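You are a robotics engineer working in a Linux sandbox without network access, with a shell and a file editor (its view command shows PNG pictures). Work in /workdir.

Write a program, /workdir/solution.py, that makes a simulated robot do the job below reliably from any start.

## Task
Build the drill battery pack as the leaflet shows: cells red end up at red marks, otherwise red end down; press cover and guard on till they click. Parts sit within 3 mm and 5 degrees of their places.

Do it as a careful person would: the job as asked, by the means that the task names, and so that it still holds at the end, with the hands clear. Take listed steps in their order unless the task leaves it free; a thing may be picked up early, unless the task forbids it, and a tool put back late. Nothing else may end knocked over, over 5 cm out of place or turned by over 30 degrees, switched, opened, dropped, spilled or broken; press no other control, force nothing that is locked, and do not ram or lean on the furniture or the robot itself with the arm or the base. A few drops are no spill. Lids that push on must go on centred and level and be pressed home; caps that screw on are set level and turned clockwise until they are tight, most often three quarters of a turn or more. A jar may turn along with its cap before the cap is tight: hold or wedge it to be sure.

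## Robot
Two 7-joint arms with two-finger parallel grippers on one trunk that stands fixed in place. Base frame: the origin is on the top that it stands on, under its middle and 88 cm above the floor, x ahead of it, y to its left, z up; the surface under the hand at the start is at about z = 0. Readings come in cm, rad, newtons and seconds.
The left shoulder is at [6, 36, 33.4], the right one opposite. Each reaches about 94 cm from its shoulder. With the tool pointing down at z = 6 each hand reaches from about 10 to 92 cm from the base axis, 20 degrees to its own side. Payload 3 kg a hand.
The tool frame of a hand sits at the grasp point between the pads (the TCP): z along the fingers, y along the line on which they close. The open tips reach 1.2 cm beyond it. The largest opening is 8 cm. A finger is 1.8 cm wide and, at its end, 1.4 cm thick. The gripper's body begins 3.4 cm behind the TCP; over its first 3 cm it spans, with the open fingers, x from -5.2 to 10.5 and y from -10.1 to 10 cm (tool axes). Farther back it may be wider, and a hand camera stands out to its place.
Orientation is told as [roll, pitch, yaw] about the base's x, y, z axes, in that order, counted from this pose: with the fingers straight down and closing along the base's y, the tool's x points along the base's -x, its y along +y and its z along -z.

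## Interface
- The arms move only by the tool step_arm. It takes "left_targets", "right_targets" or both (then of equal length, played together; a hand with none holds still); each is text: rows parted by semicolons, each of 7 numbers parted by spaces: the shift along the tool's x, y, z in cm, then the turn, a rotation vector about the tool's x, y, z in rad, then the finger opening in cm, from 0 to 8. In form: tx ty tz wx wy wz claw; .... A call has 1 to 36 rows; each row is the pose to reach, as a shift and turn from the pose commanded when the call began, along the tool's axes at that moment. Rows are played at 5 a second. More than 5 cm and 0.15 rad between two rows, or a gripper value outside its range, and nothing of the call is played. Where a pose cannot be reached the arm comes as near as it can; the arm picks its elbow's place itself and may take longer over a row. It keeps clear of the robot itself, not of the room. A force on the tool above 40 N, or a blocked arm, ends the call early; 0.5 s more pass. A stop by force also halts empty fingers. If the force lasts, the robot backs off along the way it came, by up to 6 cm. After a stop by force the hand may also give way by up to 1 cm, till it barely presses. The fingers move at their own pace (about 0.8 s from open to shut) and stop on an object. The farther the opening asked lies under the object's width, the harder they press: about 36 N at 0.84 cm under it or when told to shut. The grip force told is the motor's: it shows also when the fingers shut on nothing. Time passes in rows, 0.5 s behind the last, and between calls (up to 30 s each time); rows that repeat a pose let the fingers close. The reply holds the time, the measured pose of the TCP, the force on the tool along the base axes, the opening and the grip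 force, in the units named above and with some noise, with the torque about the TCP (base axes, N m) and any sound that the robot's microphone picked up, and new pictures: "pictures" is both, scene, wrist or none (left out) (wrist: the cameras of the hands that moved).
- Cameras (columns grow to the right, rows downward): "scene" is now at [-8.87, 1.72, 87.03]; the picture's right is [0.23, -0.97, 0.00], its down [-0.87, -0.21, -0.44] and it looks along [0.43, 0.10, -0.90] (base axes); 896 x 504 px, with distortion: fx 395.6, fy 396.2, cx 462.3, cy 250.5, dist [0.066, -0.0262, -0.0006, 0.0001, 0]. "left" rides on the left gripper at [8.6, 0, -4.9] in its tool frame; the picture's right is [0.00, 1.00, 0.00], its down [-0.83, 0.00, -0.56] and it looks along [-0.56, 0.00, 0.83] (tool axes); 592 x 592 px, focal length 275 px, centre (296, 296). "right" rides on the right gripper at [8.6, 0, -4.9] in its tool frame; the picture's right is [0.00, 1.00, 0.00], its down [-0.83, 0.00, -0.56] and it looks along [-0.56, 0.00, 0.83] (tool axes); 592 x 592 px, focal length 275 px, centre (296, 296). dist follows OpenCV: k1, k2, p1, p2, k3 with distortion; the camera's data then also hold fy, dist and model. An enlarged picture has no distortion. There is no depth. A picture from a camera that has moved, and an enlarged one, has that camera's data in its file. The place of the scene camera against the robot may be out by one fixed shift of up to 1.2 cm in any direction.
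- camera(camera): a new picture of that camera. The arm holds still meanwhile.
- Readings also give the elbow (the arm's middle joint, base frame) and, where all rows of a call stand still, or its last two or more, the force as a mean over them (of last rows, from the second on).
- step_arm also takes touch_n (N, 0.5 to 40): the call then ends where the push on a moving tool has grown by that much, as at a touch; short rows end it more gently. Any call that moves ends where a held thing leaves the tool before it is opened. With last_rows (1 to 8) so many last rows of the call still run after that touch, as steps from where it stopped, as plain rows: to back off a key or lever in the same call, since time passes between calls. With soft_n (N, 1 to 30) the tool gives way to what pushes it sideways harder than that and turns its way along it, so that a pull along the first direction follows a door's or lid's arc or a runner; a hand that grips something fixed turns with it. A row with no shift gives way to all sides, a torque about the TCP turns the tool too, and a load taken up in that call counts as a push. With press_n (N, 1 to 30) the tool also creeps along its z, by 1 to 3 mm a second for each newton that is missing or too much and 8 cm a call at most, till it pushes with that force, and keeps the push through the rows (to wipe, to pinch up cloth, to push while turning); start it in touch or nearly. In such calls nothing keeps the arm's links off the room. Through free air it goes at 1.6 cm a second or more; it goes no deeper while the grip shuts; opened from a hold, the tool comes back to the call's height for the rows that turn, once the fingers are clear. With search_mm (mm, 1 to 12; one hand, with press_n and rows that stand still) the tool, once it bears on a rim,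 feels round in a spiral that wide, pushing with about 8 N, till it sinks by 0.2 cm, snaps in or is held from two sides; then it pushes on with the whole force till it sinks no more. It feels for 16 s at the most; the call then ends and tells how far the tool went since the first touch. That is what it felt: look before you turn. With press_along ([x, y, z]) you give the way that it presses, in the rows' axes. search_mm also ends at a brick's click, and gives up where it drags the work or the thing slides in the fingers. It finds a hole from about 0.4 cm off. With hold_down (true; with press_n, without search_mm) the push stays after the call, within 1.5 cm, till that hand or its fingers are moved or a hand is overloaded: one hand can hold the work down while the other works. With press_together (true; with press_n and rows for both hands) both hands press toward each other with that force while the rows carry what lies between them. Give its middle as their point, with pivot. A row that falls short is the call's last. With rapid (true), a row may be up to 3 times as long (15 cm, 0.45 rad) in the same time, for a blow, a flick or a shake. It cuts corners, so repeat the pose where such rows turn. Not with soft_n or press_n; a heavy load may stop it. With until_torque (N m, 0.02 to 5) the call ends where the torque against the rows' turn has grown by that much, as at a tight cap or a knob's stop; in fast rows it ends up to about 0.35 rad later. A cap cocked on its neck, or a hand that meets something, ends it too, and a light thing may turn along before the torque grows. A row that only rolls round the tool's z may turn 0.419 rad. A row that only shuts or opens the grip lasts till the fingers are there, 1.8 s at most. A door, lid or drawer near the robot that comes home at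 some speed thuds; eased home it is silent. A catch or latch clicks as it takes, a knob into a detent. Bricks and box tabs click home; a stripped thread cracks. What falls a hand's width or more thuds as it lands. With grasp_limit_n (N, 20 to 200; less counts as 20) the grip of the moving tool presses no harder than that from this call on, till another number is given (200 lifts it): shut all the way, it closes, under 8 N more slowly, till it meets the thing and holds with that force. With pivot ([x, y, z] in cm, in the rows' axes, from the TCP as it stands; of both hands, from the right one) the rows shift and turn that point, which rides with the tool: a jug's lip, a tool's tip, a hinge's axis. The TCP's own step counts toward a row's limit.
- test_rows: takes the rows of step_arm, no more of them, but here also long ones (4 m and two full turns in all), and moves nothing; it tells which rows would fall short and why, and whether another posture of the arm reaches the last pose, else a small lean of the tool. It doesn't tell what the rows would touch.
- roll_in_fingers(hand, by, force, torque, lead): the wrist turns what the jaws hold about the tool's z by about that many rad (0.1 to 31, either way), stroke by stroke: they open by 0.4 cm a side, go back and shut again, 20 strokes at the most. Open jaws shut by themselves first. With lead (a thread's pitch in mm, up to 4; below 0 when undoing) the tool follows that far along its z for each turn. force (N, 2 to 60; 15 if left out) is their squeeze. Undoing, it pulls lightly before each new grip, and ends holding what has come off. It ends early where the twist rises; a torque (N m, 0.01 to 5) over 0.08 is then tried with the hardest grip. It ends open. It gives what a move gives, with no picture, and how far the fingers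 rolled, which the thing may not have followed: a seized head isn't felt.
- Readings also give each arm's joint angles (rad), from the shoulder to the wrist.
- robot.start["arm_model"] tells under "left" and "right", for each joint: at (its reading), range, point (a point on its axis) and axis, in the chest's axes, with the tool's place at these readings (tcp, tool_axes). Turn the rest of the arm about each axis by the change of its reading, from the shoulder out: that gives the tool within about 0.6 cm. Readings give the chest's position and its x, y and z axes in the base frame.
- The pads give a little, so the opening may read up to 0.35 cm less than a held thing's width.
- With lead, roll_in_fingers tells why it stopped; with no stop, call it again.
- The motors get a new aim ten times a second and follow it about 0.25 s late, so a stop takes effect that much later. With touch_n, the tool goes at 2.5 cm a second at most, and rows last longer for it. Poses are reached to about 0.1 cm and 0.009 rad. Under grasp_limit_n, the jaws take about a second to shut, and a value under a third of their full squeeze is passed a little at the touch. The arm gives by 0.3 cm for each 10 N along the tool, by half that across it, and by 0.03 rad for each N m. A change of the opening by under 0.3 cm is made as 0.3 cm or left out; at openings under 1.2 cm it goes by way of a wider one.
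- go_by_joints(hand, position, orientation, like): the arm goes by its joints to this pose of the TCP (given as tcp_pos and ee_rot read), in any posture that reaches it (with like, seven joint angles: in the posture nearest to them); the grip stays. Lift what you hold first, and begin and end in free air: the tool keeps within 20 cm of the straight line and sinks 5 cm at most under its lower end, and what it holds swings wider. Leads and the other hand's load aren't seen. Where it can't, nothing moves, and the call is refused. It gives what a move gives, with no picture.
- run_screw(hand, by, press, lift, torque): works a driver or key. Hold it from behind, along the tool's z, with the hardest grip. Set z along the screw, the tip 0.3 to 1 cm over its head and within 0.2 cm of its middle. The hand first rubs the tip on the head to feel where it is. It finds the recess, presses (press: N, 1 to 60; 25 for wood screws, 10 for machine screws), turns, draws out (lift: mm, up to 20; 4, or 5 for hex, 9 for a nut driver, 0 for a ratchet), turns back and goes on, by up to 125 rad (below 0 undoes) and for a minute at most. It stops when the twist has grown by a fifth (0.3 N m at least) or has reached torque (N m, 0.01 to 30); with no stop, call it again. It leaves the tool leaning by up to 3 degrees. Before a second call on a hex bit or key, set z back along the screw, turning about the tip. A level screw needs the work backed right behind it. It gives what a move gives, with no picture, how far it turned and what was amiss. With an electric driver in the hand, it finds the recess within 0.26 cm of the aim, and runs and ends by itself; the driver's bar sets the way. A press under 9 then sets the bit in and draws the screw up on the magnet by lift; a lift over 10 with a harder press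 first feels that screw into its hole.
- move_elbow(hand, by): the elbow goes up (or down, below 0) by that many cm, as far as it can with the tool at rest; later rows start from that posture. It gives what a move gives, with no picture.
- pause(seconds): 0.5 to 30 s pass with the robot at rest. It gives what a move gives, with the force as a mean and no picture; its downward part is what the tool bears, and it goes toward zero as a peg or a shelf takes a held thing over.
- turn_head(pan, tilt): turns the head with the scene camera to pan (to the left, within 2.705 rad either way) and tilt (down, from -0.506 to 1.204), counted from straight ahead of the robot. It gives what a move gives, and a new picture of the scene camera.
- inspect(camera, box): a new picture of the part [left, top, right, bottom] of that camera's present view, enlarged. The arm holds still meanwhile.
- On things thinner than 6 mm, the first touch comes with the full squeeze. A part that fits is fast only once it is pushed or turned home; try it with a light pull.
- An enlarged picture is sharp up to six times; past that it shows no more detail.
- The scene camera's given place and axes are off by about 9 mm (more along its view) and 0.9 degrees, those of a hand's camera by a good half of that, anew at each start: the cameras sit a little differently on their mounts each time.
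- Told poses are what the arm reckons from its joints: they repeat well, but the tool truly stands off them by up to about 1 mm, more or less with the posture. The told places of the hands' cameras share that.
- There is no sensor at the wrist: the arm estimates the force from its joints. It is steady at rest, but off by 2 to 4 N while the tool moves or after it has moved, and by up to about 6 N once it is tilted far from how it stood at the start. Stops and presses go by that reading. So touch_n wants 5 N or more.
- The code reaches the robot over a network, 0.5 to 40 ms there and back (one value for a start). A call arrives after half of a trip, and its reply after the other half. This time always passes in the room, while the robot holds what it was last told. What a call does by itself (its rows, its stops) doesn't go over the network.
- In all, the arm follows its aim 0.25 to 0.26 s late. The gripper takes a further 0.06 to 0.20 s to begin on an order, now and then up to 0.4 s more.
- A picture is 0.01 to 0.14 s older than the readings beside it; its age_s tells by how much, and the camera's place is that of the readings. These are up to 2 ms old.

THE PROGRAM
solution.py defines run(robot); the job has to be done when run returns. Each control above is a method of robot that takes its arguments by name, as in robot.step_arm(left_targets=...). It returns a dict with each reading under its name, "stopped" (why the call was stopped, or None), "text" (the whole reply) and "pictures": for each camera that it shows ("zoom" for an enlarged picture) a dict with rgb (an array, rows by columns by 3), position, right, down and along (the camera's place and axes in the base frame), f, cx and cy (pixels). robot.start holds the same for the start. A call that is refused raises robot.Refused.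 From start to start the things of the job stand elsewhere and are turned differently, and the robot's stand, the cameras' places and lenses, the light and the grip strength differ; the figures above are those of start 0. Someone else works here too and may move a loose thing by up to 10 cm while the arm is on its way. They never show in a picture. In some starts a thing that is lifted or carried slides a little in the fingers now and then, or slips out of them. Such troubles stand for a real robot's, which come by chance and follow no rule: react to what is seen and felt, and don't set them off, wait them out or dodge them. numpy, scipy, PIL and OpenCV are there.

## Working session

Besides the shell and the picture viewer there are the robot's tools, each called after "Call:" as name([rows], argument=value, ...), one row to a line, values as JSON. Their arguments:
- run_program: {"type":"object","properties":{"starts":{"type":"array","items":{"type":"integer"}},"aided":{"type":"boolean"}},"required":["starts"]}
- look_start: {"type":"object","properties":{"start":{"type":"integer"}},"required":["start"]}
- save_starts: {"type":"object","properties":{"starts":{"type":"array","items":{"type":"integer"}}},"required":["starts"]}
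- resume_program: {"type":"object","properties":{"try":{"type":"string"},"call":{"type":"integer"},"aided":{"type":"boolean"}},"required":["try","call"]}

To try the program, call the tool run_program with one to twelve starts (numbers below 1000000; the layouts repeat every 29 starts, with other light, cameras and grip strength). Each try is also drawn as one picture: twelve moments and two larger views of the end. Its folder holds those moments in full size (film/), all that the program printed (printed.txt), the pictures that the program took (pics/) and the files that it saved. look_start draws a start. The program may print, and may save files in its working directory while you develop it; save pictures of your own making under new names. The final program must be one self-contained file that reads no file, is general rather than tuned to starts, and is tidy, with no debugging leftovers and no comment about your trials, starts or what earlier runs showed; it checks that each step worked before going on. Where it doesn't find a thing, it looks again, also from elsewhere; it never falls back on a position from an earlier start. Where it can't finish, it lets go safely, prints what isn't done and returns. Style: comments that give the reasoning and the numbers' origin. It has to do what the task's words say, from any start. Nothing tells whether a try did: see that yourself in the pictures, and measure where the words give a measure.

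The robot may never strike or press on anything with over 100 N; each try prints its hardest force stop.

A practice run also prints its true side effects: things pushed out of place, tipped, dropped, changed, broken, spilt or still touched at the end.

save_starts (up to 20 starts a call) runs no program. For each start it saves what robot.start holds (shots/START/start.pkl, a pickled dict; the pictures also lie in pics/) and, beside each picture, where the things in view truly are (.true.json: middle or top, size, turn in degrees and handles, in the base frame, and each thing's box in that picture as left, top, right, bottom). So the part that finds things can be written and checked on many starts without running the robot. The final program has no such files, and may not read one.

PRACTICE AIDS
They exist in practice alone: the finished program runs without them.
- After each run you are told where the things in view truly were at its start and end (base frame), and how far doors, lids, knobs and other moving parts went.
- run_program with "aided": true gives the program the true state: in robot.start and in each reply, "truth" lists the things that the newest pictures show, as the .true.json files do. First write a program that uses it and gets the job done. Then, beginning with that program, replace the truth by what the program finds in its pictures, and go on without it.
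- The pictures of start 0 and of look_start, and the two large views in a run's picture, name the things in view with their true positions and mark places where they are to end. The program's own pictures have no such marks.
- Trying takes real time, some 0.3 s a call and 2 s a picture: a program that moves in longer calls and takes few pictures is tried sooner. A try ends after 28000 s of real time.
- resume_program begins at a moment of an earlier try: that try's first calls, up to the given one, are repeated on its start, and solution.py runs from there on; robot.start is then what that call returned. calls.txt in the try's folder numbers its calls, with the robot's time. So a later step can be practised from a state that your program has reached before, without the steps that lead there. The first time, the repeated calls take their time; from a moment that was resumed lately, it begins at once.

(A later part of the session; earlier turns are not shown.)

```bash
cd /workdir && cat src/d_arm.py src/e_plan.py
```

```text
# ---------------------------------------------------------------- the arms

LINK_SKIN = 6.5 * unit(block((-1, 1), (-1, 1), (-1, -0.01), 0.7))   # the links are about 13 cm thick
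HAND_TOP = np.array([(0, 0, -20.7)])                # where the last axis passes the wrist, in the tool frame


def hanging(tool):
    return tool[..., 2, 2] < -0.6


def spins(axis, angles):
    return Rotation.from_rotvec(np.outer(np.nan_to_num(angles), axis))


def angle_about(axis, start, end):
    """The angle about an axis from one direction to another."""
    return np.arctan2(np.cross(start, end) @ axis, (start * end).sum(-1) - (start @ axis) * (end @ axis))


def two_turns(outer, inner, start, end, flip):
    """The angles about two square axes that bring start to end; flip picks one of two answers."""
    a, b = end @ outer, start @ inner
    c = flip * np.sqrt((end ** 2).sum(-1) - a ** 2 - b ** 2)
    halfway = a[..., None] * outer + np.asarray(b)[..., None] * inner + c[..., None] * np.cross(outer, inner)
    return angle_about(outer, halfway, end), angle_about(inner, start, halfway)


class Arm:
    """One arm: its kinematics, its moves and its camera."""

    def __init__(self, robot, side):
        self.robot, self.side, self.camera = robot, side, Camera()
        model = robot.start['arm_model'][side]
        chest = pose(robot.start['chest position'], np.array(robot.start['chest axes']).T)
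        self.rest, (self.low, self.high) = np.array(model['at']), np.array(model['range']).T
        self.pivots, self.axes = apply(chest, model['point']), unit(np.array(model['axis']) @ chest[:3, :3].T)
        self.rest_tool = chest @ pose(model['tcp'], Rotation.from_matrix(np.array(model['tool_axes']).T).as_matrix())
        self.flange = apply(inverse(self.rest_tool), self.pivots[6])    # in the tool frame
        self.clicks = 0                                 # how many the microphone has heard in this arm's moves
        self.note(robot.start)
        self.aim, self.grip = self.tool, 8.0
        self.load = self.hold = self.first_hold = None  # the part in the fingers, how they hold it and how they took it
        self.case, self.parked = None, False            # the case's pose as this arm has measured it

    def note(self, reply):
        side = self.side
        self.tool = pose(reply[side + '_tcp_pos'], Rotation.from_euler('xyz', reply[side + '_ee_rot']).as_matrix() @ DOWN)
        self.joints, self.opening = np.array(reply[side + '_joint angles']), reply[side + '_opening']
        self.reply = reply
        self.clicks += any(line.startswith('heard') and ('snap' in line or 'click' in line) for line in reply['text'].split('\n'))

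    # -- kinematics

    def forward(self, joints):
        """Tool poses, joint pivots and joint axes for a batch of postures."""
        count = len(joints)
        spin, move = np.tile(np.eye(3), (count, 1, 1)), np.zeros((count, 3))
        pivots, axes = np.zeros((count, 7, 3)), np.zeros((count, 7, 3))
        for k, (pivot, axis) in enumerate(zip(self.pivots, self.axes)):
            pivots[:, k], axes[:, k] = spin @ pivot + move, spin @ axis
            spin = spin @ Rotation.from_rotvec(np.outer(joints[:, k] - self.rest[k], axis)).as_matrix()
            move = pivots[:, k] - spin @ pivot
        tools = np.tile(np.eye(4), (count, 1, 1))
        tools[:, :3, :3], tools[:, :3, 3] = spin @ self.rest_tool[:3, :3], spin @ self.rest_tool[:3, 3] + move
        return tools, pivots, axes

    def postures(self, goal):
        """All postures that reach a pose, in closed form, for every 0.04 rad of the last joint.

        Axes 1 to 3 meet in the shoulder and axes 5 and 6 in the wrist. So the distance between
        the two gives joint 4, the shoulder's bearing from the hand gives 5 and 6, and the turn
        that is left gives 1 to 3.
        """
        axes, (shoulder, elbow, wrist, flange) = self.axes, self.pivots[[0, 3, 4, 6]]
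        change = goal @ inverse(self.rest_tool)
        q7 = np.tile(np.arange(self.low[6], self.high[6], 0.04) - self.rest[6], 4)
        flips = np.repeat([[1, 1], [1, -1], [-1, 1], [-1, -1]], len(q7) // 4, axis=0).T
        seen = spins(axes[6], q7).apply(apply(inverse(change), shoulder) - flange) + flange - wrist
        upper, lower = shoulder - elbow, wrist - elbow
        with np.errstate(invalid='ignore'):             # NaN marks what is out of reach
            bend = np.arccos((upper @ upper + lower @ lower - (seen ** 2).sum(1)) / (2 * length(upper) * length(lower)))
            now = angle_about(axes[3], upper, lower) % (2 * PI)
            q4 = 2 * PI - bend - now
            q5, q6 = two_turns(axes[4], axes[5], seen, spins(axes[3], -q4).apply(upper) - lower, flips[0])
            left = Rotation.from_matrix(change[:3, :3]) * (
                spins(axes[3], q4) * spins(axes[4], q5) * spins(axes[5], q6) * spins(axes[6], q7)).inv()
            q1, q2 = two_turns(axes[0], axes[1], axes[2], left.apply(axes[2]), flips[1])
            q3 = angle_about(axes[2], axes[1], ((spins(axes[0], q1) * spins(axes[1], q2)).inv() * left).apply(axes[1]))
            joints = (np.c_[q1, q2, q3, q4, q5, q6, q7] + self.rest - self.low) % (2 * PI) + self.low
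            joints = joints[((joints > self.low + 0.04) & (joints < self.high - 0.04)).all(1)]
        # With the upper arm twisted round, swings go wide. With the wrist twisted round beyond a
        # hanging hand, the robot would soon meet its own body.
        return joints[(abs(joints[:, 2]) < 2.1) & ((abs(joints[:, 4]) < 1.6) | ~hanging(goal))]

    def strain(self, joints):
        """How far postures are from easy ones.

        Easy means elbow up, not stretched out, and 0.3 rad of room to every stop, for closer to
        a stop the arm starts to swing its elbow on its own.
        """
        _, q2, q3, q4, q5, _, _ = joints.T
        crowded = np.maximum(0.3 - np.minimum(self.high - joints, joints - self.low), 0)
        return ((1.5 * np.sin(q2) * np.sin(q3)) ** 2 + (0.8 * q3) ** 2 + (0.4 * q5) ** 2
                + (5 * np.maximum(1.1 - q4, 0)) ** 2 + ((8 * crowded) ** 2).sum(-1))

    def crowding(self, tools):
        """The costs of poses of the tool near an arm's base, where the robot keeps the hand off.

        By test_rows, the top of a hanging hand stays 29 from the axis of its own base and the rest
        of it 10. From the other base the forearm stays 22.5 and the hand 12. Each bound costs about 4.
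        """
        own, other = self.pivots[0, :2], self.pivots[0, :2] * (1, -1)
        hand, top = apply_all(tools, HAND_POINTS)[..., :2], apply_all(tools, HAND_TOP)[..., :2]
        forearm = own + np.linspace(0.7, 1, 7)[:, None] * (top - own)
        gaps = np.array([np.linalg.norm(points - base, axis=2).min(1)
                         for points, base in ((top, own), (hand, own), (forearm, other), (hand, other))]).T
        costs = np.maximum(2 - (gaps - (29, 10, 22.5, 12)) / (1.5, 0.75, 1, 1), 0) ** 2
        return costs.sum(1) * hanging(tools)

    def porch(self, tool):
        """A low pose moved out to 24 from the nearer base, where the hand can rise past that arm's shoulder."""
        away = (tool[:3, 3] - abs(self.pivots[0]) * (1, np.sign(tool[1, 3]), 1)) * (1, 1, 0)
        return shift(*unit(away) * max(24 - length(away), 0)) @ tool if tool[2, 3] < 24 else tool

    def posture(self, goal, near=None, chart=None):
        """The easiest posture for a pose, near a given one and clear of what the chart shows, or None."""
        choice = self.postures(goal)
        choice = choice[np.argsort(self.strain(choice) + (0 if near is None else 3 * ((choice - near) ** 2).sum(1)))[:30]]
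        if chart and len(choice):
            choice = choice[chart.room(self.link_points(choice)) > 1]
        return choice[0] if len(choice) else None

    def link_points(self, joints):
        """Points under and beside the wrist and the forearm, for a batch of postures."""
        _, pivots, axes = self.forward(joints)
        elbow, wrist, flange = pivots[:, 3], pivots[:, 4], pivots[:, 6]
        middles = [flange, wrist, wrist + 6 * axes[:, 5], wrist - 6 * axes[:, 5]] + [wrist + k * (elbow - wrist) for k in (0.25, 0.5)]
        return (np.stack(middles, 1)[:, :, None] + LINK_SKIN).reshape(len(joints), -1, 3)

    # -- moves

    def rows(self, goals, pace, hold=0):
        """Rows along straight lines through the goals, pace cm a row at most."""
        poses, last = [], self.aim
        for goal in goals:
            way = between(last, goal)
            count = max(1, int(np.ceil(max(length(way[:3]) / pace, length(way[3:]) / 0.13))))
            poses += [last @ step(way * (k + 1) / count) for k in range(count)]
            last = goal
        return poses + [last] * hold

    def text(self, poses):
        return {self.side + '_targets': ';'.join(' '.join('%.4f' % v for v in (*between(self.aim, row), self.grip))
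                                                 for row in poses)}

    def can_glide(self, *goals):
        return 'fall short' not in self.robot.test_rows(**self.text(goals))['text']

    def glide(self, *goals, pace=3.0, hold=0, **options):
        """Straight moves. Returns whether the tool got there without a stop."""
        poses = self.rows(goals, pace, hold)
        for first in range(0, len(poses), 36):
            part = poses[first:first + 36]
            self.note(self.robot.step_arm(**self.text(part), **options))
            arrived = not self.reply['stopped'] and 'out of reach' not in self.reply['text']
            # Rows count from the commanded pose, which is only known while the tool follows it.
            lag = between(part[-1], self.tool)
            self.aim = part[-1] if arrived and length(lag[:3]) < 0.2 and length(lag[3:]) < 0.015 else self.tool
            if not arrived:
                return False
        return True

    def push(self, force, rows, **options):
        """Presses straight down for so many rows."""
        self.note(self.robot.step_arm(**self.text([self.aim] * rows), press_n=force,
                                      press_along=(-self.aim[2, :3]).tolist(), **options))
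        self.aim = self.tool

        self.grip = opening
        self.glide(self.aim, hold=1)

    def raise_elbow(self):
        self.note(self.robot.move_elbow(hand=self.side, by=30))
        self.aim = self.tool

    def swing(self, goal, joints):
        """A move by joints. Returns whether the tool got there, or None if the robot refused the move."""
        axes = goal[:3, :3] @ DOWN
        yaw = heading(axes)
        level = turn(z=-yaw)[:3, :3] @ axes
        angles = np.arctan2(-level[1, 2], level[1, 1]), np.arctan2(-level[2, 0], level[0, 0]), yaw
        try:
            self.note(self.robot.go_by_joints(hand=self.side, position=goal[:3, 3].tolist(), like=joints.tolist(),
                                              orientation=[float(angle) for angle in angles]))
        except self.robot.Refused:
            return None
        arrived = length(between(goal, self.tool)[:3]) < 0.3 and not self.reply['stopped']
        self.aim = goal if arrived else self.tool
        return arrived

    def look(self, points=None):
        """A picture: the whole view, or enlarged to just hold these points."""
        if points is None:
            picture = self.robot.camera(camera=self.side)['pictures'][self.side]
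        else:
            whole = self.robot.start['pictures'][self.side]
            size = whole['rgb'].shape[0]
            spots = View(whole, self.tool, self.opening, self.camera).project(points)
            half = int(np.clip(np.ptp(spots, axis=0).max() / 2 + 5, size / 8, size / 2))
            x, y = np.clip((spots.min(0) + spots.max(0)) / 2, half, size - half).astype(int).tolist()
            picture = self.robot.inspect(camera=self.side, box=[x - half, y - half, x + half, y + half])['pictures']['zoom']
        return self.view(picture)

    def view(self, picture):
        # The camera's told axes have more digits than the tool's, so they give the tool's turn.
        axes = Rotation.from_matrix(np.array([picture['right'], picture['down'], picture['along']]).T).as_matrix()
        return View(picture, pose(self.tool[:3, 3], axes @ CAMERA_AXES.T), self.opening, self.camera)


# ---------------------------------------------------------------- planning

# A way to hold a part: its pose in the tool frame, its width between the pads, how much wider the
# fingers open to take it, and a cost.
Hold = namedtuple('Hold', 'frame width gap cost')
Hold.opening = property(lambda hold: min(hold.width + hold.gap, 8))
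# A pose of one arm for taking or leaving a part.
Stand = namedtuple('Stand', 'cost arm hold tool joints')
NOWHERE = Stand(np.inf, None, None, None, None)
# Which part to move, and the stands at which that begins and ends.
Route = namedtuple('Route', 'cost part pick place')

CELL_GRIP = 2.2                     # room for the fingertips along a cell: half its length, and less than stands out of a pocket
# Gaps. With the narrow one a finger fits between the two rows of cells, the loose one spans the
# guard's diagonal, and the full one opens the hand all the way.
NARROW, WIDE, LOOSE, FULL = 0.6, 1.4, 2.6, 8
PITCHES = (0, 0.25, -0.25, -0.35, 0.45, -0.45, -0.53, 0.65, 0.75)
# Costs for keeping none, one, two, ... of the chart's margins.
FINGER_COSTS = np.array([np.inf, 1.5, 0.6, 0.1, 0, 0])
HAND_COSTS = np.array([np.inf, 8, 3, 1, 0.3, 0])
HANDOVER_COST, DETOUR_COST, WORST_COST = 2.5, 3, 30
# A finger that pushes a part starts this far short of it. A shove moves it by once or twice the width of the box on the hand.
RUN_UP, SHOVES = 0.5, (3.5, 7.0)


def tip_depth(pitch):
    """How far the fingertips' lowest edge lies under the TCP, with 0.25 to spare."""
    return TIP * np.cos(pitch) + 0.9 * abs(np.sin(pitch)) + 0.25


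def cell_hold(red_free, lean=0.0, offset=0.0, grip=CELL_GRIP):
    """A cell held by one end; the other end leans this far from the tool's z, away from the camera."""
    frame = turn(y=-lean) @ shift(offset, 0, CELL_HALF - grip + tip_depth(lean)) @ turn(x=0 if red_free else PI)
    return Hold(frame, 2 * CELL_R, WIDE, 0.0)


def holds(part):
    """The ways to hold a part as it lies. Leaning gains reach and room; a deep grip outlasts a slide."""
    if part.kind == 'cell' and part.upright:
        ways = [cell_hold(part.frame[2, 2] < 0, lean)._replace(cost=4 * lean ** 2 + 2 * (lean < 0))
                for lean in (0, 0.25, -0.2, 0.45, 0.65)]
    elif part.kind == 'cell':
        ways = [cell_hold(red_free, PI / 2 - pitch, tip_depth(pitch) - CELL_R + rise, grip)
                ._replace(cost=2 * pitch ** 2 + 4 * rise + 2 * abs(CELL_GRIP - grip))
                for pitch, rise, grip, red_free in product((0, 0.15, 0.25, 0.32, 0.36, 0.4, 0.44, 0.6, 0.8), (0, 0.3, 0.5),
                                                           (2.6, CELL_GRIP, 1.9, 1.6), (False, True))]
    else:
        x, half, _, low, high, _ = SHAPES[part.kind][-1]    # the tower, the chimney or the guard itself
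        rises = (0, 0.35, 0.6) if part.kind == 'guard' else (0,)
        ways = [Hold(inverse(tool_pose((x, 0, max(high - 2, low + tip_depth(pitch)) + rise), quarter * PI / 2, pitch)),
                     2 * half[1 - quarter % 2], WIDE, 4 * pitch ** 2 + 4 * rise)
                for pitch, rise, quarter in product(PITCHES, rises, range(4))]
    extra = {NARROW: 3, LOOSE: 3, FULL: 4} if part.kind == 'guard' or part.kind == 'cell' and not part.upright else {NARROW: 3}
    return ways + [way._replace(gap=gap, cost=way.cost + cost) for gap, cost in extra.items() for way in ways]


def spun(frame, count):
    return [frame @ turn(z=2 * PI * k / count) for k in range(count)]


def alike(part, hold):
    """The poses as which a part can be taken from above with this hold, and their costs.

    A cell looks the same in many. And fingers that are wide apart may come down askew or off to
    one side, where the hand has more room, since they turn and sweep a light part as they close.
    """
    ways = [(part.frame, 0)]
    if part.kind == 'cell' and part.upright:
        ways = [(frame, 0) for frame in spun(part.frame, 24)]
    elif part.kind == 'cell':
        level = part.frame @ turn(z=np.arctan2(-part.frame[2, 1], -part.frame[2, 0]))   # its x points down
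        yaws = (0.2, -0.2, 0.4, -0.4) if hold.gap == LOOSE else (0, 0.08, -0.08, 0.16, -0.16) if hold.gap == FULL else (0,)
        ways = [(level @ turn(x=yaw) @ turn(z=roll), 6 * yaw ** 2) for yaw in yaws for roll in (0, 0.08, -0.08)]
    elif part.kind == 'guard' and hold.gap >= LOOSE:    # far askew, it would jam on two corners and spring out later
        level = shift(*apply(part.frame, (0, 0, GUARD_TOP / 2))) @ shift(z=-GUARD_TOP / 2)
        ways = [(level @ turn(z=heading(part.frame) + yaw), 24 * yaw ** 2) for yaw in np.linspace(-0.6, 0.6, 13)]
    if hold.gap == FULL:
        aside = ((hold.opening - hold.width) / 2 - RUN_UP) * hold.frame[1, :3]          # along the tool's y
        ways = [(frame @ shift(*share * aside), cost) for frame, cost in ways for share in (0.6, -0.6, 1, -1)]
    return zip(*ways)


def stand_costs(tools, opening, chart):
    """The costs of poses of the tool for coming close to things."""
    return (FINGER_COSTS[chart.room(apply_all(tools, finger_points(opening)), 0)]
            + HAND_COSTS[chart.room(apply_all(tools, HAND_POINTS))])


def headroom(points, height, chart):
    """How many of the chart's margins stay clear straight above these points, from a height on."""
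    return chart.room(np.maximum(points, (-np.inf, -np.inf, height)), 0)


def sidestep(tool, hold, kind, chart):
    """The level shift that takes a part, just raised, from under whatever hangs over it or the shut fingers."""
    load, hand = apply(tool @ hold.frame, skin(kind, 0.8)), apply(tool, HAND_POINTS)
    held = np.r_[load, apply(tool, finger_points(hold.width))]
    best, most = np.zeros(3), (headroom(held, load[:, 2].max(), chart), np.inf)
    for distance, way in product((1.2, 2.4, 3.6), spun(np.eye(4), 16)) if most[0] < 3 else ():
        move = distance * way[:3, 0]
        rooms = chart.room(held + move, 0), chart.room(hand + np.linspace(0, move, 7)[1:, None], 0).min()
        if (min(rooms), max(rooms)) > most:
            best, most = move, (min(rooms), max(rooms))
    return best


def best_stand(arm, hold, frames, opening, chart, limit=WORST_COST, avoid=(), extras=0):
    """The cheapest clear and reachable pose with the held part at one of the frames, which may cost extras.

    Room is quick to look up and postures are slow to find, so the search goes in the order of
    room and ends where no later pose can gain 0.4 on the best one.
    """
    tools = np.reshape(frames, (-1, 4, 4)) @ inverse(hold.frame)
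    span = np.linalg.norm(apply_all(tools, arm.flange[None])[:, 0] - arm.pivots[0], axis=1)
    possible = (span < 86) & (tools[:, 2, 2] < 0.9)     # stretched out, the arm spans 86 to its flange
    tools, span = tools[possible], span[possible]
    if not len(tools):
        return NOWHERE
    costs = (stand_costs(tools, opening, chart) + arm.crowding(tools) + np.broadcast_to(extras, possible.shape)[possible]
             + 4 * np.maximum(tools[:, 2, 2], 0)                                # pointing up, the wrist hangs low
             + 0.1 * (1 - tools[:, :3, 0] @ arm.aim[:3, 0]))                    # a short turn is quicker
    for side, tried in avoid:                           # after a failure, another turn of the hand, and then the other arm
        if side == arm.side:
            costs += 5 * (np.linalg.norm((tools - tried) * (5, 5, 5, 1), axis=(1, 2)) < 2.5)
            costs += 2 * (np.linalg.norm(tools[:, :3, 3] - tried[:3, 3], axis=1) < 4)
    best = NOWHERE
    for k in np.argsort(costs + 0.01 * abs(span - 50)):
        if costs[k] + 0.4 > min(best.cost, limit):
            break
        joints = arm.posture(tools[k], chart=chart)
        if joints is None:
            continue
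        # Close to the shoulder, the way straight up can be harder on the arm than the pose itself.
        line = [joints]
        for rise, tool in ((7, tools[k]), (14, tools[k]), (25, arm.porch(tools[k]))) if span[k] < 35 else ():
            line.append(None if line[-1] is None else arm.posture(shift(z=rise) @ tool, line[-1]))
        cost = costs[k] + (np.inf if line[-1] is None else arm.strain(np.array(line)).max())
        if cost < min(best.cost, limit):
            best = Stand(cost, arm, hold, tools[k], joints)
    return best


def other_end(hold):
    """How the second hand holds a cell that it has taken by the free end, with 0.4 between the hands' fingertips."""
    way = np.sign(hold.frame[:3, 2] @ hold.frame[:3, 3])
    tips = way * apply(inverse(hold.frame), [(-0.9, 0, TIP), (0.9, 0, TIP)])[:, 2]
    return cell_hold(way < 0, grip=min(CELL_GRIP, CELL_HALF - tips.max() - 0.15))


def best_route(arms, scene, parts, goals, avoid, limit=WORST_COST, exact=True):
    """The cheapest route of one of the parts to one of the goals, or None.

    If the two stands are of different arms, the part is a cell and changes hands in between.
    """
    chart, best, places = Chart(scene), None, {}

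    def place_for(arm, hold):
        key = arm.side, hold.frame.round(3).tobytes()
        if key not in places:
            places[key] = best_stand(arm, hold, goals, hold.width + NARROW / 2, chart)
        return places[key]

    def serves(part, hold):
        # The guard is too small to show its lean in the fingers, so for the pack it is taken level and square.
        return not exact or part.kind != 'guard' or part.frame[2, 2] > 0.997 and hold.gap < LOOSE

    parts = sorted(parts, key=lambda part: length(part.frame[:2, 3] - scene.case[:2, 3]))
    options = [(hold.cost + HANDOVER_COST * (giver is not taker), part, hold, giver, taker)
               for part in parts for hold in holds(part) for giver, taker in product(arms, arms)
               if serves(part, hold) and (giver is taker or part.kind == 'cell')]
    for cost, part, hold, giver, taker in sorted(options, key=lambda option: option[0]):
        if cost + 0.4 > limit:
            break
        place = place_for(taker, hold if giver is taker else other_end(hold))
        cost += place.cost
        if cost + 0.4 < limit:
            frames, extras = alike(part, hold)
            pick = best_stand(giver, hold, frames, hold.opening, chart, limit - cost, avoid, np.array(extras))
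            if pick.arm:
                limit = cost + pick.cost
                best = Route(limit, part, pick, place)
    return best


def shoves(arms, scene, part, avoid):
    """The stands from which one finger of the open hand can push a part aside, each with the way it goes.

    The hand is then off to one side, and higher than in a grip, the more so as it rolls onto that
    finger. So it keeps clear of what hangs over the part.
    """
    if part.kind == 'guard':
        ways = spun(shift(*apply(part.frame, (0, 0, GUARD_TOP / 2))) @ turn(z=heading(scene.case)), 12)
    elif part.kind == 'cell' and not part.upright:      # it rolls across its axis
        ways = spun(shift(*part.frame[:3, 3]) @ turn(z=np.arctan2(part.frame[1, 2], part.frame[0, 2])), 2)
    else:
        return []
    chart, found = Chart(scene, [part]), []
    for way in ways:                                    # the push goes along its y
        body = apply(inverse(way) @ part.frame, skin(part.kind, 0.8))
        # The fingertip's lowest corner pushes, best low down and at the part's middle. A finger's
        # face lies 4 from the hand's middle, and its back 5.4.
        options = list(product((0, 0.8, -0.8), (-0.5, -0.15, 0.2), ((4, 0), (4, 0.3), (-5.4, 0)), (0, PI), PITCHES))
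        tools = np.array([way @ shift(x, body[:, 1].min() - RUN_UP, z) @ turn(x=roll) @ tool_pose((0, face, 0), yaw, pitch)
                          @ shift(0.9 * np.sign(pitch), 0, -TIP) for x, z, (face, roll), yaw, pitch in options])
        costs, worst = np.array([0.5 * abs(x) + z + 0.5 + 2 * roll for x, z, (_, roll), _, _ in options]), 0
        for distance in np.arange(0, RUN_UP + max(SHOVES) + 0.1, 0.5):
            moved = shift(*distance * way[:3, 1])
            worst = np.maximum(worst, stand_costs(moved @ tools, 8, chart))
            if distance - RUN_UP in SHOVES and chart.room(apply(moved @ way, 0.5 * body), 0):     # the part needs room too
                easy = tools[costs + worst < (costs + worst).min() + 0.5]
                stand = min((best_stand(arm, Hold(np.eye(4), 8, 0, 0), easy, 8, chart, avoid=avoid) for arm in arms),
                            key=lambda each: each.cost)
                if stand.arm:
                    found.append((stand._replace(cost=max(stand.cost, (costs + worst).min())), (distance - RUN_UP) * way[:3, 1]))
    return found


def meetings(giver, taker, chart):
    """Pairs of stands, the easiest first, at which the taker has the free end of the giver's cell."""
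    hold = other_end(giver.hold)
    body = cKDTree(apply(inverse(giver.hold.frame), HAND_POINTS))
    rolls = [roll for roll in (0, PI)                   # the fingers stay parallel and the hands 1.5 cm apart
             if body.query(apply(turn(z=roll) @ inverse(hold.frame), HAND_POINTS))[0].min() > 1.5]
    # The cell's free end points across to the taker's side, midway between the two arms.
    across = np.sign(taker.pivots[0, 1]) * np.sign(giver.hold.frame[:3, 2] @ giver.hold.frame[:3, 3])
    found = []
    for slope, slant, (x, z) in product((0, 0.5, -0.5), (0, 0.5, -0.5), ((38, 30), (34, 32))):
        if sum(give.cost + take.cost < 2.5 for give, take in found) > 3:
            break
        for frame in spun(shift(x, 0, z) @ turn(z=slant) @ turn(x=slope - across * PI / 2), 8):
            give = best_stand(giver, giver.hold, [frame], 4, chart, 5)
            if give.arm:
                take = best_stand(taker, hold, [frame @ turn(z=roll) for roll in rolls], 4, chart, 5)
                if take.arm:
                    found.append((give, take))
    return sorted(found, key=lambda pair: pair[0].cost + pair[1].cost)


def free_spots(arms, scene, part, lying=False):
    """Poses for a part on level wood, where a hand can take it again, turned this way or that."""
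    chart = Chart(scene, [part])
    grid = apply(at_height(scene.case, 0), block((-40, 44), (-6, 22), (0, 0), 1.5))
    axes = turn(z=heading(scene.case))
    half = np.add(SHAPES[part.kind][0][1], 0.5 if part.kind in ('plate', 'cover') else 1.3)
    plan = grid[:, None] + apply(axes, block((-half[0], half[0]), (-half[1], half[1]), (0.3, 0.3), 0.8))
    on_board = scene.inside(BOARD, plan)
    grid[:, 2] = BOARD_TOP * on_board.any(1)
    plan[..., 2] += grid[:, 2:]
    grid = grid[(chart.room(plan, 0) > 1) & (on_board.all(1) == on_board.any(1))]
    turns = [np.array([shift(*spot) for spot in grid]) @ way @ tool_pose((0, 0, tip_depth(0))) for way in spun(axes, 4)]
    costs = np.minimum([stand_costs(tools, 5, chart) + np.min([arm.crowding(tools) for arm in arms], 0) for tools in turns], 3)
    costs = 3 * costs.min(0) + costs.sum(0) + np.linalg.norm(grid[:, :2] - (36, 5), axis=1) / 15    # midway between the arms
    spots = []
    for spot in grid[np.argsort(costs)]:
        if len(spots) < 4 and all(length(spot - other) > 5 for other in spots):
            spots.append(spot)
    if part.kind == 'cell':
        rests = [shift(z=CELL_HALF), shift(z=CELL_HALF) @ turn(x=PI)] + [shift(z=CELL_R) @ turn(y=PI / 2)] * lying
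        return [frame @ rest for spot in spots for frame in spun(shift(*spot), 8) for rest in rests]
    return [frame for spot in spots for frame in spun(shift(*spot) @ axes, 4 if part.kind == 'guard' else 2)]
```

```bash
cd /workdir && sed -n 1,330p src/f_job.py
```

```text
# ---------------------------------------------------------------- the job

# Heights of the parts' frames in the finished pack, over the case's top face.
SEATS = {'cell': 0.15, 'plate': 2.3, 'cover': -1.1, 'guard': 6.1}
# How far over its seat a part is measured in the hand: clear of the pack even if it has slid and tipped.
HOVERS = {'cell': 6, 'plate': 5, 'cover': 11, 'guard': 3}
# A part that stops higher than this over its seat has caught on a rim.
CAUGHT = {'cell': 0.5, 'plate': 0.35, 'cover': 0.9, 'guard': 0.9}
TOUCH = 8                           # N; the force reading wanders by up to 4 N while the tool moves
CLEAR = 16                          # at this height the hand is over all parts, and still under the shoulders
FAR_SIDE = 54                       # behind this x stand tall machines with levers, so swings stay short of it

# Where the hands look from: x and y from the case's middle, z, yaw, pitch. Close-ups of the case
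# from three sides calibrate the camera; wide views from both long sides of the board show the parts,
# and slanting ones from its two ends show how high the things behind it are.
FIRST_LOOKS = {'left': [(38, 19, 28, 0, 0.4), (38, 5, 34, 0, 0.4), (38, 32, 38, 0, 0.4)],
               'right': [(36, 2, 30, 0, 0.3), (36, -15, 34, 0, 0.3), (36, 20, 34, 0, 0.3)]}
CLOSE_UPS = {'left': [(9, -5, 17, 0, 0.5), (6, -6, 20, -PI / 2, 0), (7, -3, 20, -PI, 0)],
             'right': [(6, -7, 14, 0, 0.6), (3.6, 0.4, 16, PI / 2, 0), (-0.8, 0, 16, PI, 0)]}
WIDE_VIEWS = {'left': [(13, 24, 34, -PI, 0.1), (10, 34, 38, -0.7 * PI, 0.2), (8, 28, 36, 0, 0.4), (1, 27, 46, 0, 0.45)],
              'right': [(13, 13, 30, PI, 0.1), (11.5, -5, 30, PI, 0), (10, -26, 30, 0.8 * PI, 0), (0, -22, 38, 0, 0.45),
                        (-2, 8, 38, 0, 0.45)]}
TOP_VIEW = (6, 0, 20, 0, 0.6)       # at this pitch the camera looks straight down


class Lost(Trouble):
    """A part is not where it was thought to be."""


class Job:
    def __init__(self, robot):
        self.robot = robot
        self.arms = self.right, self.left = Arm(robot, 'right'), Arm(robot, 'left')
        self.scene, self.red_up = None, {}              # red_up tells each pocket's mark, by (column, row)
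        self.avoid = []                                 # grips that went wrong
        self.unclicked = []                             # parts that are in place but have not clicked

    def other(self, arm):
        return self.left if arm is self.right else self.right

    # -- getting about

    def glide(self, arm, *goals, **options):
        arrived = arm.glide(*goals, **options)
        self.check_load(arm)
        return arrived

    def check_load(self, arm):
        if arm.load and arm.opening < arm.hold.width - 0.7:
            part, arm.load = arm.load, None
            raise Lost(f'the {part.kind} slipped out of the {arm.side} hand')

    def outfit(self, arm):
        """Points on a hand and on its load, which may have slid, in the tool frame."""
        if not arm.load:
            return np.r_[HAND_POINTS, finger_points(arm.grip)]
        load = apply(arm.hold.frame, skin(arm.load.kind, 0.8))
        return np.r_[HAND_POINTS, finger_points(arm.hold.width), load + (0, 0, 1.5)]

    def way_up(self, arm, height):
        """The poses by which a hand gets to a height: up over the parts, away from the bases, and on."""
        low, porch = max(arm.aim[2, 3], CLEAR), arm.porch(arm.aim)
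        return at_height(arm.aim, low), at_height(porch, low), at_height(porch, max(low, height))

    def swing_over(self, arm, goal, joints=None):
        """Lifts the hand and swings it above the goal at the lowest clear height; returns whether there is one."""
        other, points = self.other(arm), self.outfit(arm)
        chart = Chart(self.scene, [arm.load, other.load]) if self.scene else None
        beside = cKDTree(apply(other.tool, self.outfit(other)))

        def clear(first, last, needed):
            path = np.linspace(first, last, 3 + int(14 * abs(last - first).max()))
            tools = arm.forward(path)[0]
            swept = apply_all(tools, points)
            under_way = np.linalg.norm(tools[:, None, :2, 3] - tools[[0, -1], :2, 3], axis=2).min(1) > 12
            return (not (swept[under_way, :, 0] > FAR_SIDE).any()
                    and (not chart or min(chart.room(swept).min(), chart.room(arm.link_points(path)).min() + 3) >= needed)
                    and beside.query(swept.reshape(-1, 3), distance_upper_bound=2)[0].min() > 2)

        refused, low, porch = set(), max(goal[2, 3], CLEAR), arm.porch(goal)
        for needed, height in product((4, 2), (CLEAR, 22, 30, 40)):
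            way, end = self.way_up(arm, height), at_height(porch, max(low, height))
            rising = length(way[-1] - arm.aim) > 0.3
            first, last = arm.posture(way[-1], arm.joints) if rising else arm.joints, arm.posture(end, joints)
            if first is None or last is None or height in refused or not clear(first, last, needed):
                continue
            if rising and not arm.can_glide(*way):
                continue
            arm.parked = False
            if rising and not self.glide(arm, *way, pace=4):
                raise Trouble(f'the {arm.side} hand was stopped on its way up')
            if not clear(arm.joints, last, needed):     # the arm has chosen another posture than was foreseen
                continue
            arrived = arm.swing(end, last)
            self.check_load(arm)
            if arrived and length(porch - goal) > 0.3:
                arrived = self.glide(arm, at_height(porch, low), at_height(goal, low))
            if arrived:
                return True
            if arrived is not None:
                raise Lost(f'the {arm.side} hand was stopped on its way')
            refused.add(height)
        return False

    def travel(self, arm, goal, joints=None):
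        """Brings the hand above the goal. Where one swing would go too wide, it does its turning close to the robot."""
        hub = 34, 0.45 * arm.pivots[0, 1], 38
        stops = [(pose(hub, arm.aim[:3, :3]), arm.joints), (pose(hub, goal[:3, :3]), joints), (pose(hub, DOWN), None)]
        while not self.swing_over(arm, goal, joints):
            if not stops:                               # a straight line always stays narrow, so the next try starts better
                self.glide(arm, *self.way_up(arm, 30), pose(hub, arm.aim[:3, :3]))
                arm.raise_elbow()
                raise Trouble(f'the {arm.side} hand has no clear way')
            self.swing_over(arm, *stops.pop(0))

    def park(self, arm):
        """Takes an arm high up and out to its own side."""
        if not arm.parked:
            self.travel(arm, tool_pose((28, 1.55 * arm.pivots[0, 1], 48)))
            arm.parked = True

    # -- looking

    def visit(self, arm, spot, origin, lift=0):
        """Goes to a looking place; returns whether it could."""
        x, y, z, yaw, pitch = spot
        self.park(self.other(arm))
        try:
            self.travel(arm, tool_pose((origin[0] + x, origin[1] + y, z + lift), yaw, pitch))
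        except Trouble:
            return False
        return True

    def calibrate(self, arm, lift):
        """Finds the case, and from it the camera's mount and white balance. Returns the wide views taken.

        The close-ups give the mount's place. Its roll shows best in the wide views, which lie far apart.
        """
        for spot in FIRST_LOOKS[arm.side]:
            if arm.case is None and self.visit(arm, spot, (0, 0), lift):
                first = arm.look()
                arm.case = find_case(first, (spot[0] - 6, spot[1]), 30)
        if arm.case is None:
            raise Trouble('the case is nowhere to be seen')
        sightings, misses = [], []

        def sight(view):
            rough = find_case(view, arm.case[:2, 3], 10)
            if rough is not None:
                seen, share = fit_part([view], 'case', rough, [1, 1, 1, 0.1, 0.1, 0.1], (0.5, 0.25, 0.12, 0.08))
                if share > 0.7:
                    sightings.append((view, inverse(view.frame) @ seen))
                    arm.case, miss = calibrate(arm.camera, sightings)
                    misses.append(miss)
            return view

        sight(first)
        close = [sight(arm.look(apply(arm.case, block((-9, 9), (-5, 5), (0, 0), 20))))
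                 for spot in CLOSE_UPS[arm.side] if self.visit(arm, spot, arm.case[:2, 3], lift)]
        wide = [first] + [sight(view) for view in self.look_around(arm, lift)]
        if len(close) < 2 or len(sightings) < 4 or misses[-1] > 0.12:
            raise Trouble(f'the {arm.side} camera could not be calibrated')
        colours = mark_colours(close, arm.case)
        self.red_up = {pocket: green < 0.6 * red for pocket, (red, green, _) in colours.items()}
        white = np.median([colour for pocket, colour in colours.items() if not self.red_up[pocket]], axis=0)
        arm.camera.balance = np.float32(white.mean() / white)
        return wide

    def look_around(self, arm, lift):
        return [arm.look() for spot in WIDE_VIEWS[arm.side] if self.visit(arm, spot, arm.case[:2, 3], lift)]

    def survey(self, lift):
        """The first look at everything. The start pictures count too."""
        for arm in self.arms:
            arm.case, arm.camera = None, Camera()
        views = [arm.view(self.robot.start['pictures'][arm.side]) for arm in self.arms
                 if length(arm.tool[:3, 3] - self.robot.start[arm.side + '_tcp_pos']) < 0.01]
        for arm in self.arms:                           # straight back, away from the machines
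            if arm.aim[0, 3] > 40:
                arm.glide(shift(x=38 - arm.aim[0, 3]) @ arm.aim, pace=4)
        for arm in (self.left, self.right):
            views += self.calibrate(arm, lift)
        self.scene = Scene(self.right.case)
        self.find_parts(views, [])

    def find_parts(self, views, known):
        """Finds the loose parts anew, other than the known ones; returns whether none is missing."""
        scene = self.scene
        scene.parts = list(known)
        for kind, count in COUNTS.items():
            scene.find(views, kind, count - sum(part.kind == kind for part in [*scene.packed.values(), *known]))
        scene.carve(views)
        return len(scene.parts) + len(scene.packed) == sum(COUNTS.values())

    def check_cells(self):
        """Sees from above which pockets are filled rightly, and returns the cells that are upside down."""
        arm, wrong = self.right, []
        if not self.visit(arm, TOP_VIEW, arm.case[:2, 3]):
            raise Trouble('the case cannot be looked into')
        views = [arm.look(apply(arm.case, block((-9, 9), (-5, 5), (0, 3), 20)))]
        for pocket, red_up in self.red_up.items():
            seat = self.seats(pocket)[0]
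            upright = shift(*seat[:3, 3])
            # Each end shows its colour in a ring between its contact and its rim. Blur takes up to half of the thin green one.
            green, red = (shown(views, apply(upright, ring((radius + CELL_R) / 2, CELL_HALF)), colour) > 0.3
                          for radius, colour in zip(CONTACT_R, ('green', 'red')))
            self.scene.packed.pop(pocket, None)
            if red if red_up else green:
                self.scene.packed[pocket] = Part('cell', seat)
            elif red or green:
                wrong.append(Part('cell', seat @ turn(x=PI)))
        return wrong

    def look_again(self, failures):
        """A new survey, from a little higher each time. The second arm joins in if a part is missing or trouble lasts."""
        wrong = [] if 'plate' in self.scene.packed else self.check_cells()
        views = []
        for arm in self.arms:
            views += self.look_around(arm, 2 * (failures - 1))
            if self.find_parts(views, wrong) and failures < 2:
                break

    def find_held(self, viewer, holder):
        """Measures where the holder's part sits in its fingers, for it may have slid and tipped.

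        Returns whether the part could be made out.
        """
        kind, tool, held = holder.load.kind, holder.tool, holder.hold.frame
        points = apply(tool @ held, skin(kind, 0.8))
        view = viewer.look(np.r_[points + 1, points - (1, 1, 2)])
        reaches, axes = (0.6, 0.3, 0.15, 0.08), tool[:3, :3]
        if kind == 'guard':
            # It is too small to show how far it has tipped, so it only passes if it has not moved.
            # From so near, glare and shade change its colour too much to go by.
            best = fit_part([view], kind, tool @ held, [0.15, 0.05, 0.15, 0.005, 0.01, 0.005], reaches[1:], axes, coloured=False)
            found = best[1] > 0.8
        else:
            # Pads that hold it well leave it free only to move along their faces. Mostly it has not moved at all.
            fits = [fit_part([view], kind, tool @ held, [0.5, 0.08, 0.5, 0.01, 0.2, 0.01], reaches[first:], axes) for first in (2, 0)]
            best = fits[int(fits[1][1] > fits[0][1] + 0.02)]
            for sag, across, pivot, along in product((0, 0.15, -0.15), (0, 0.7, -0.7), (0, 0.25, -0.25), (0, 0.7, 1.4)):
                if best[1] < 0.75:
                    guess = tool @ turn(x=sag, y=pivot) @ shift(across, 0, along) @ held
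                    fit = fit_part([view], kind, guess, [0.5, 0.3, 0.5, 0.1, 0.2, 0.03], reaches, axes)
                    best = max(best, fit, key=lambda each: each[1])
            found = best[1] > 0.5
        if found:
            holder.hold = holder.hold._replace(frame=inverse(tool) @ best[0])
        return found

    # -- taking and leaving

    def reach(self, part, stand):
        """Looks at a part from just above, in case it has been moved, and brings the fingers down beside it."""
        arm, hold = stand.arm, stand.hold
        self.park(self.other(arm))
        self.travel(arm, shift(z=6) @ stand.tool, stand.joints)
        arm.grip = hold.opening
        if not arm.glide(shift(z=6) @ stand.tool, hold=1):
            raise Trouble(f'the {arm.side} hand did not get above the {part.kind}')
        view = arm.look()
        frame, share = self.scene.refit(view, part)
        if share < 0.5 or length(frame[:3, 3] - part.frame[:3, 3]) > 0.9:
            raise Lost(f'the {part.kind} is not where it was')
        taken = frame @ inverse(part.frame) @ stand.tool @ hold.frame
        part.frame = frame
        self.scene.carve([view])
        stand = best_stand(arm, hold, [taken], arm.grip, Chart(self.scene))
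        if not stand.arm or not arm.can_glide(shift(z=5) @ stand.tool, stand.tool):
            raise Trouble(f'there is no room to take the {part.kind} this way')
        if not arm.glide(shift(z=5) @ stand.tool, stand.tool, pace=1, hold=1, touch_n=TOUCH):
            raise Lost(f'the {arm.side} hand touched something on its way to the {part.kind}')

    def shove(self, part, stand, move):
        """Pushes a part aside, slowly so that it does not roll on."""
        arm = stand.arm
        self.avoid.append((arm.side, stand.tool))
        self.reach(part, stand)
        start, way = arm.aim, unit(move)
        arm.glide(shift(*move + way * RUN_UP) @ start, pace=0.25, hold=1, touch_n=TOUCH)
        part.frame = shift(*way * max((arm.tool - start)[:3, 3] @ way - RUN_UP, 0)) @ part.frame
        if not arm.glide(shift(*-way) @ arm.aim, shift(*-way) @ shift(z=6) @ arm.aim, pace=1):
            raise Lost(f'the {arm.side} hand did not get clear of the {part.kind}')
        self.avoid.pop()

    def grasp(self, arm, part, hold):
        arm.set_grip(0)
        over = 0.2                                      # the pads give, so the opening reads low rather than high
        if part.kind == 'guard' and hold.gap >= LOOSE:  # it may stay askew, up to its diagonal, and slip square later
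            hold, over = hold._replace(width=2 * min(GUARD_HALF)), 1.6
        elif part.kind == 'guard' and abs(arm.opening - hold.width) > 0.22:
            # Its sides differ by only 0.4, so the fingers tell better than a picture which they have.
            hold = hold._replace(frame=hold.frame @ turn(z=PI / 2), width=2 * sum(GUARD_HALF) - hold.width)
        if not -0.4 < arm.opening - hold.width < over:
            arm.set_grip(hold.opening)
            raise Lost(f'the {arm.side} hand did not get hold of the {part.kind}')
        arm.load, arm.hold, arm.first_hold = part, hold, hold

    def draw_out(self, arm):
        """Takes the load out sideways where it cannot go straight up."""
        raised = shift(z=BOARD_TOP + 0.3) @ arm.aim
        move = sidestep(raised, arm.hold, arm.load.kind, Chart(self.scene, [arm.load]))
        if move.any() and not self.glide(arm, raised, shift(*move) @ raised, pace=0.5, touch_n=TOUCH):
            raise Trouble(f'the {arm.load.kind} touched something on its way out')

    def let_go(self, arm, retreat, gap):
        part, arm.load = arm.load, None
        part.frame = arm.tool @ arm.hold.frame
        arm.set_grip(max(arm.hold.width, arm.opening) + gap)
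        if not arm.glide(retreat, pace=2):
            raise Lost(f'the {arm.side} hand did not get clear of the {part.kind}')

    def hand_over(self, giver):
        """Passes a cell to the other hand, which takes it by its free end."""
        taker, part = self.other(giver), giver.load
        for give, take in meetings(giver, taker, Chart(self.scene, [part]))[:8]:
            try:
                self.park(taker)
                self.travel(giver, give.tool, give.joints)
                self.travel(taker, take.tool @ shift(z=-7), take.joints)
                break
            except Lost:
                raise
            except Trouble:
                continue
        else:
            raise Trouble('the hands cannot meet')
        taker.grip = take.hold.opening
```

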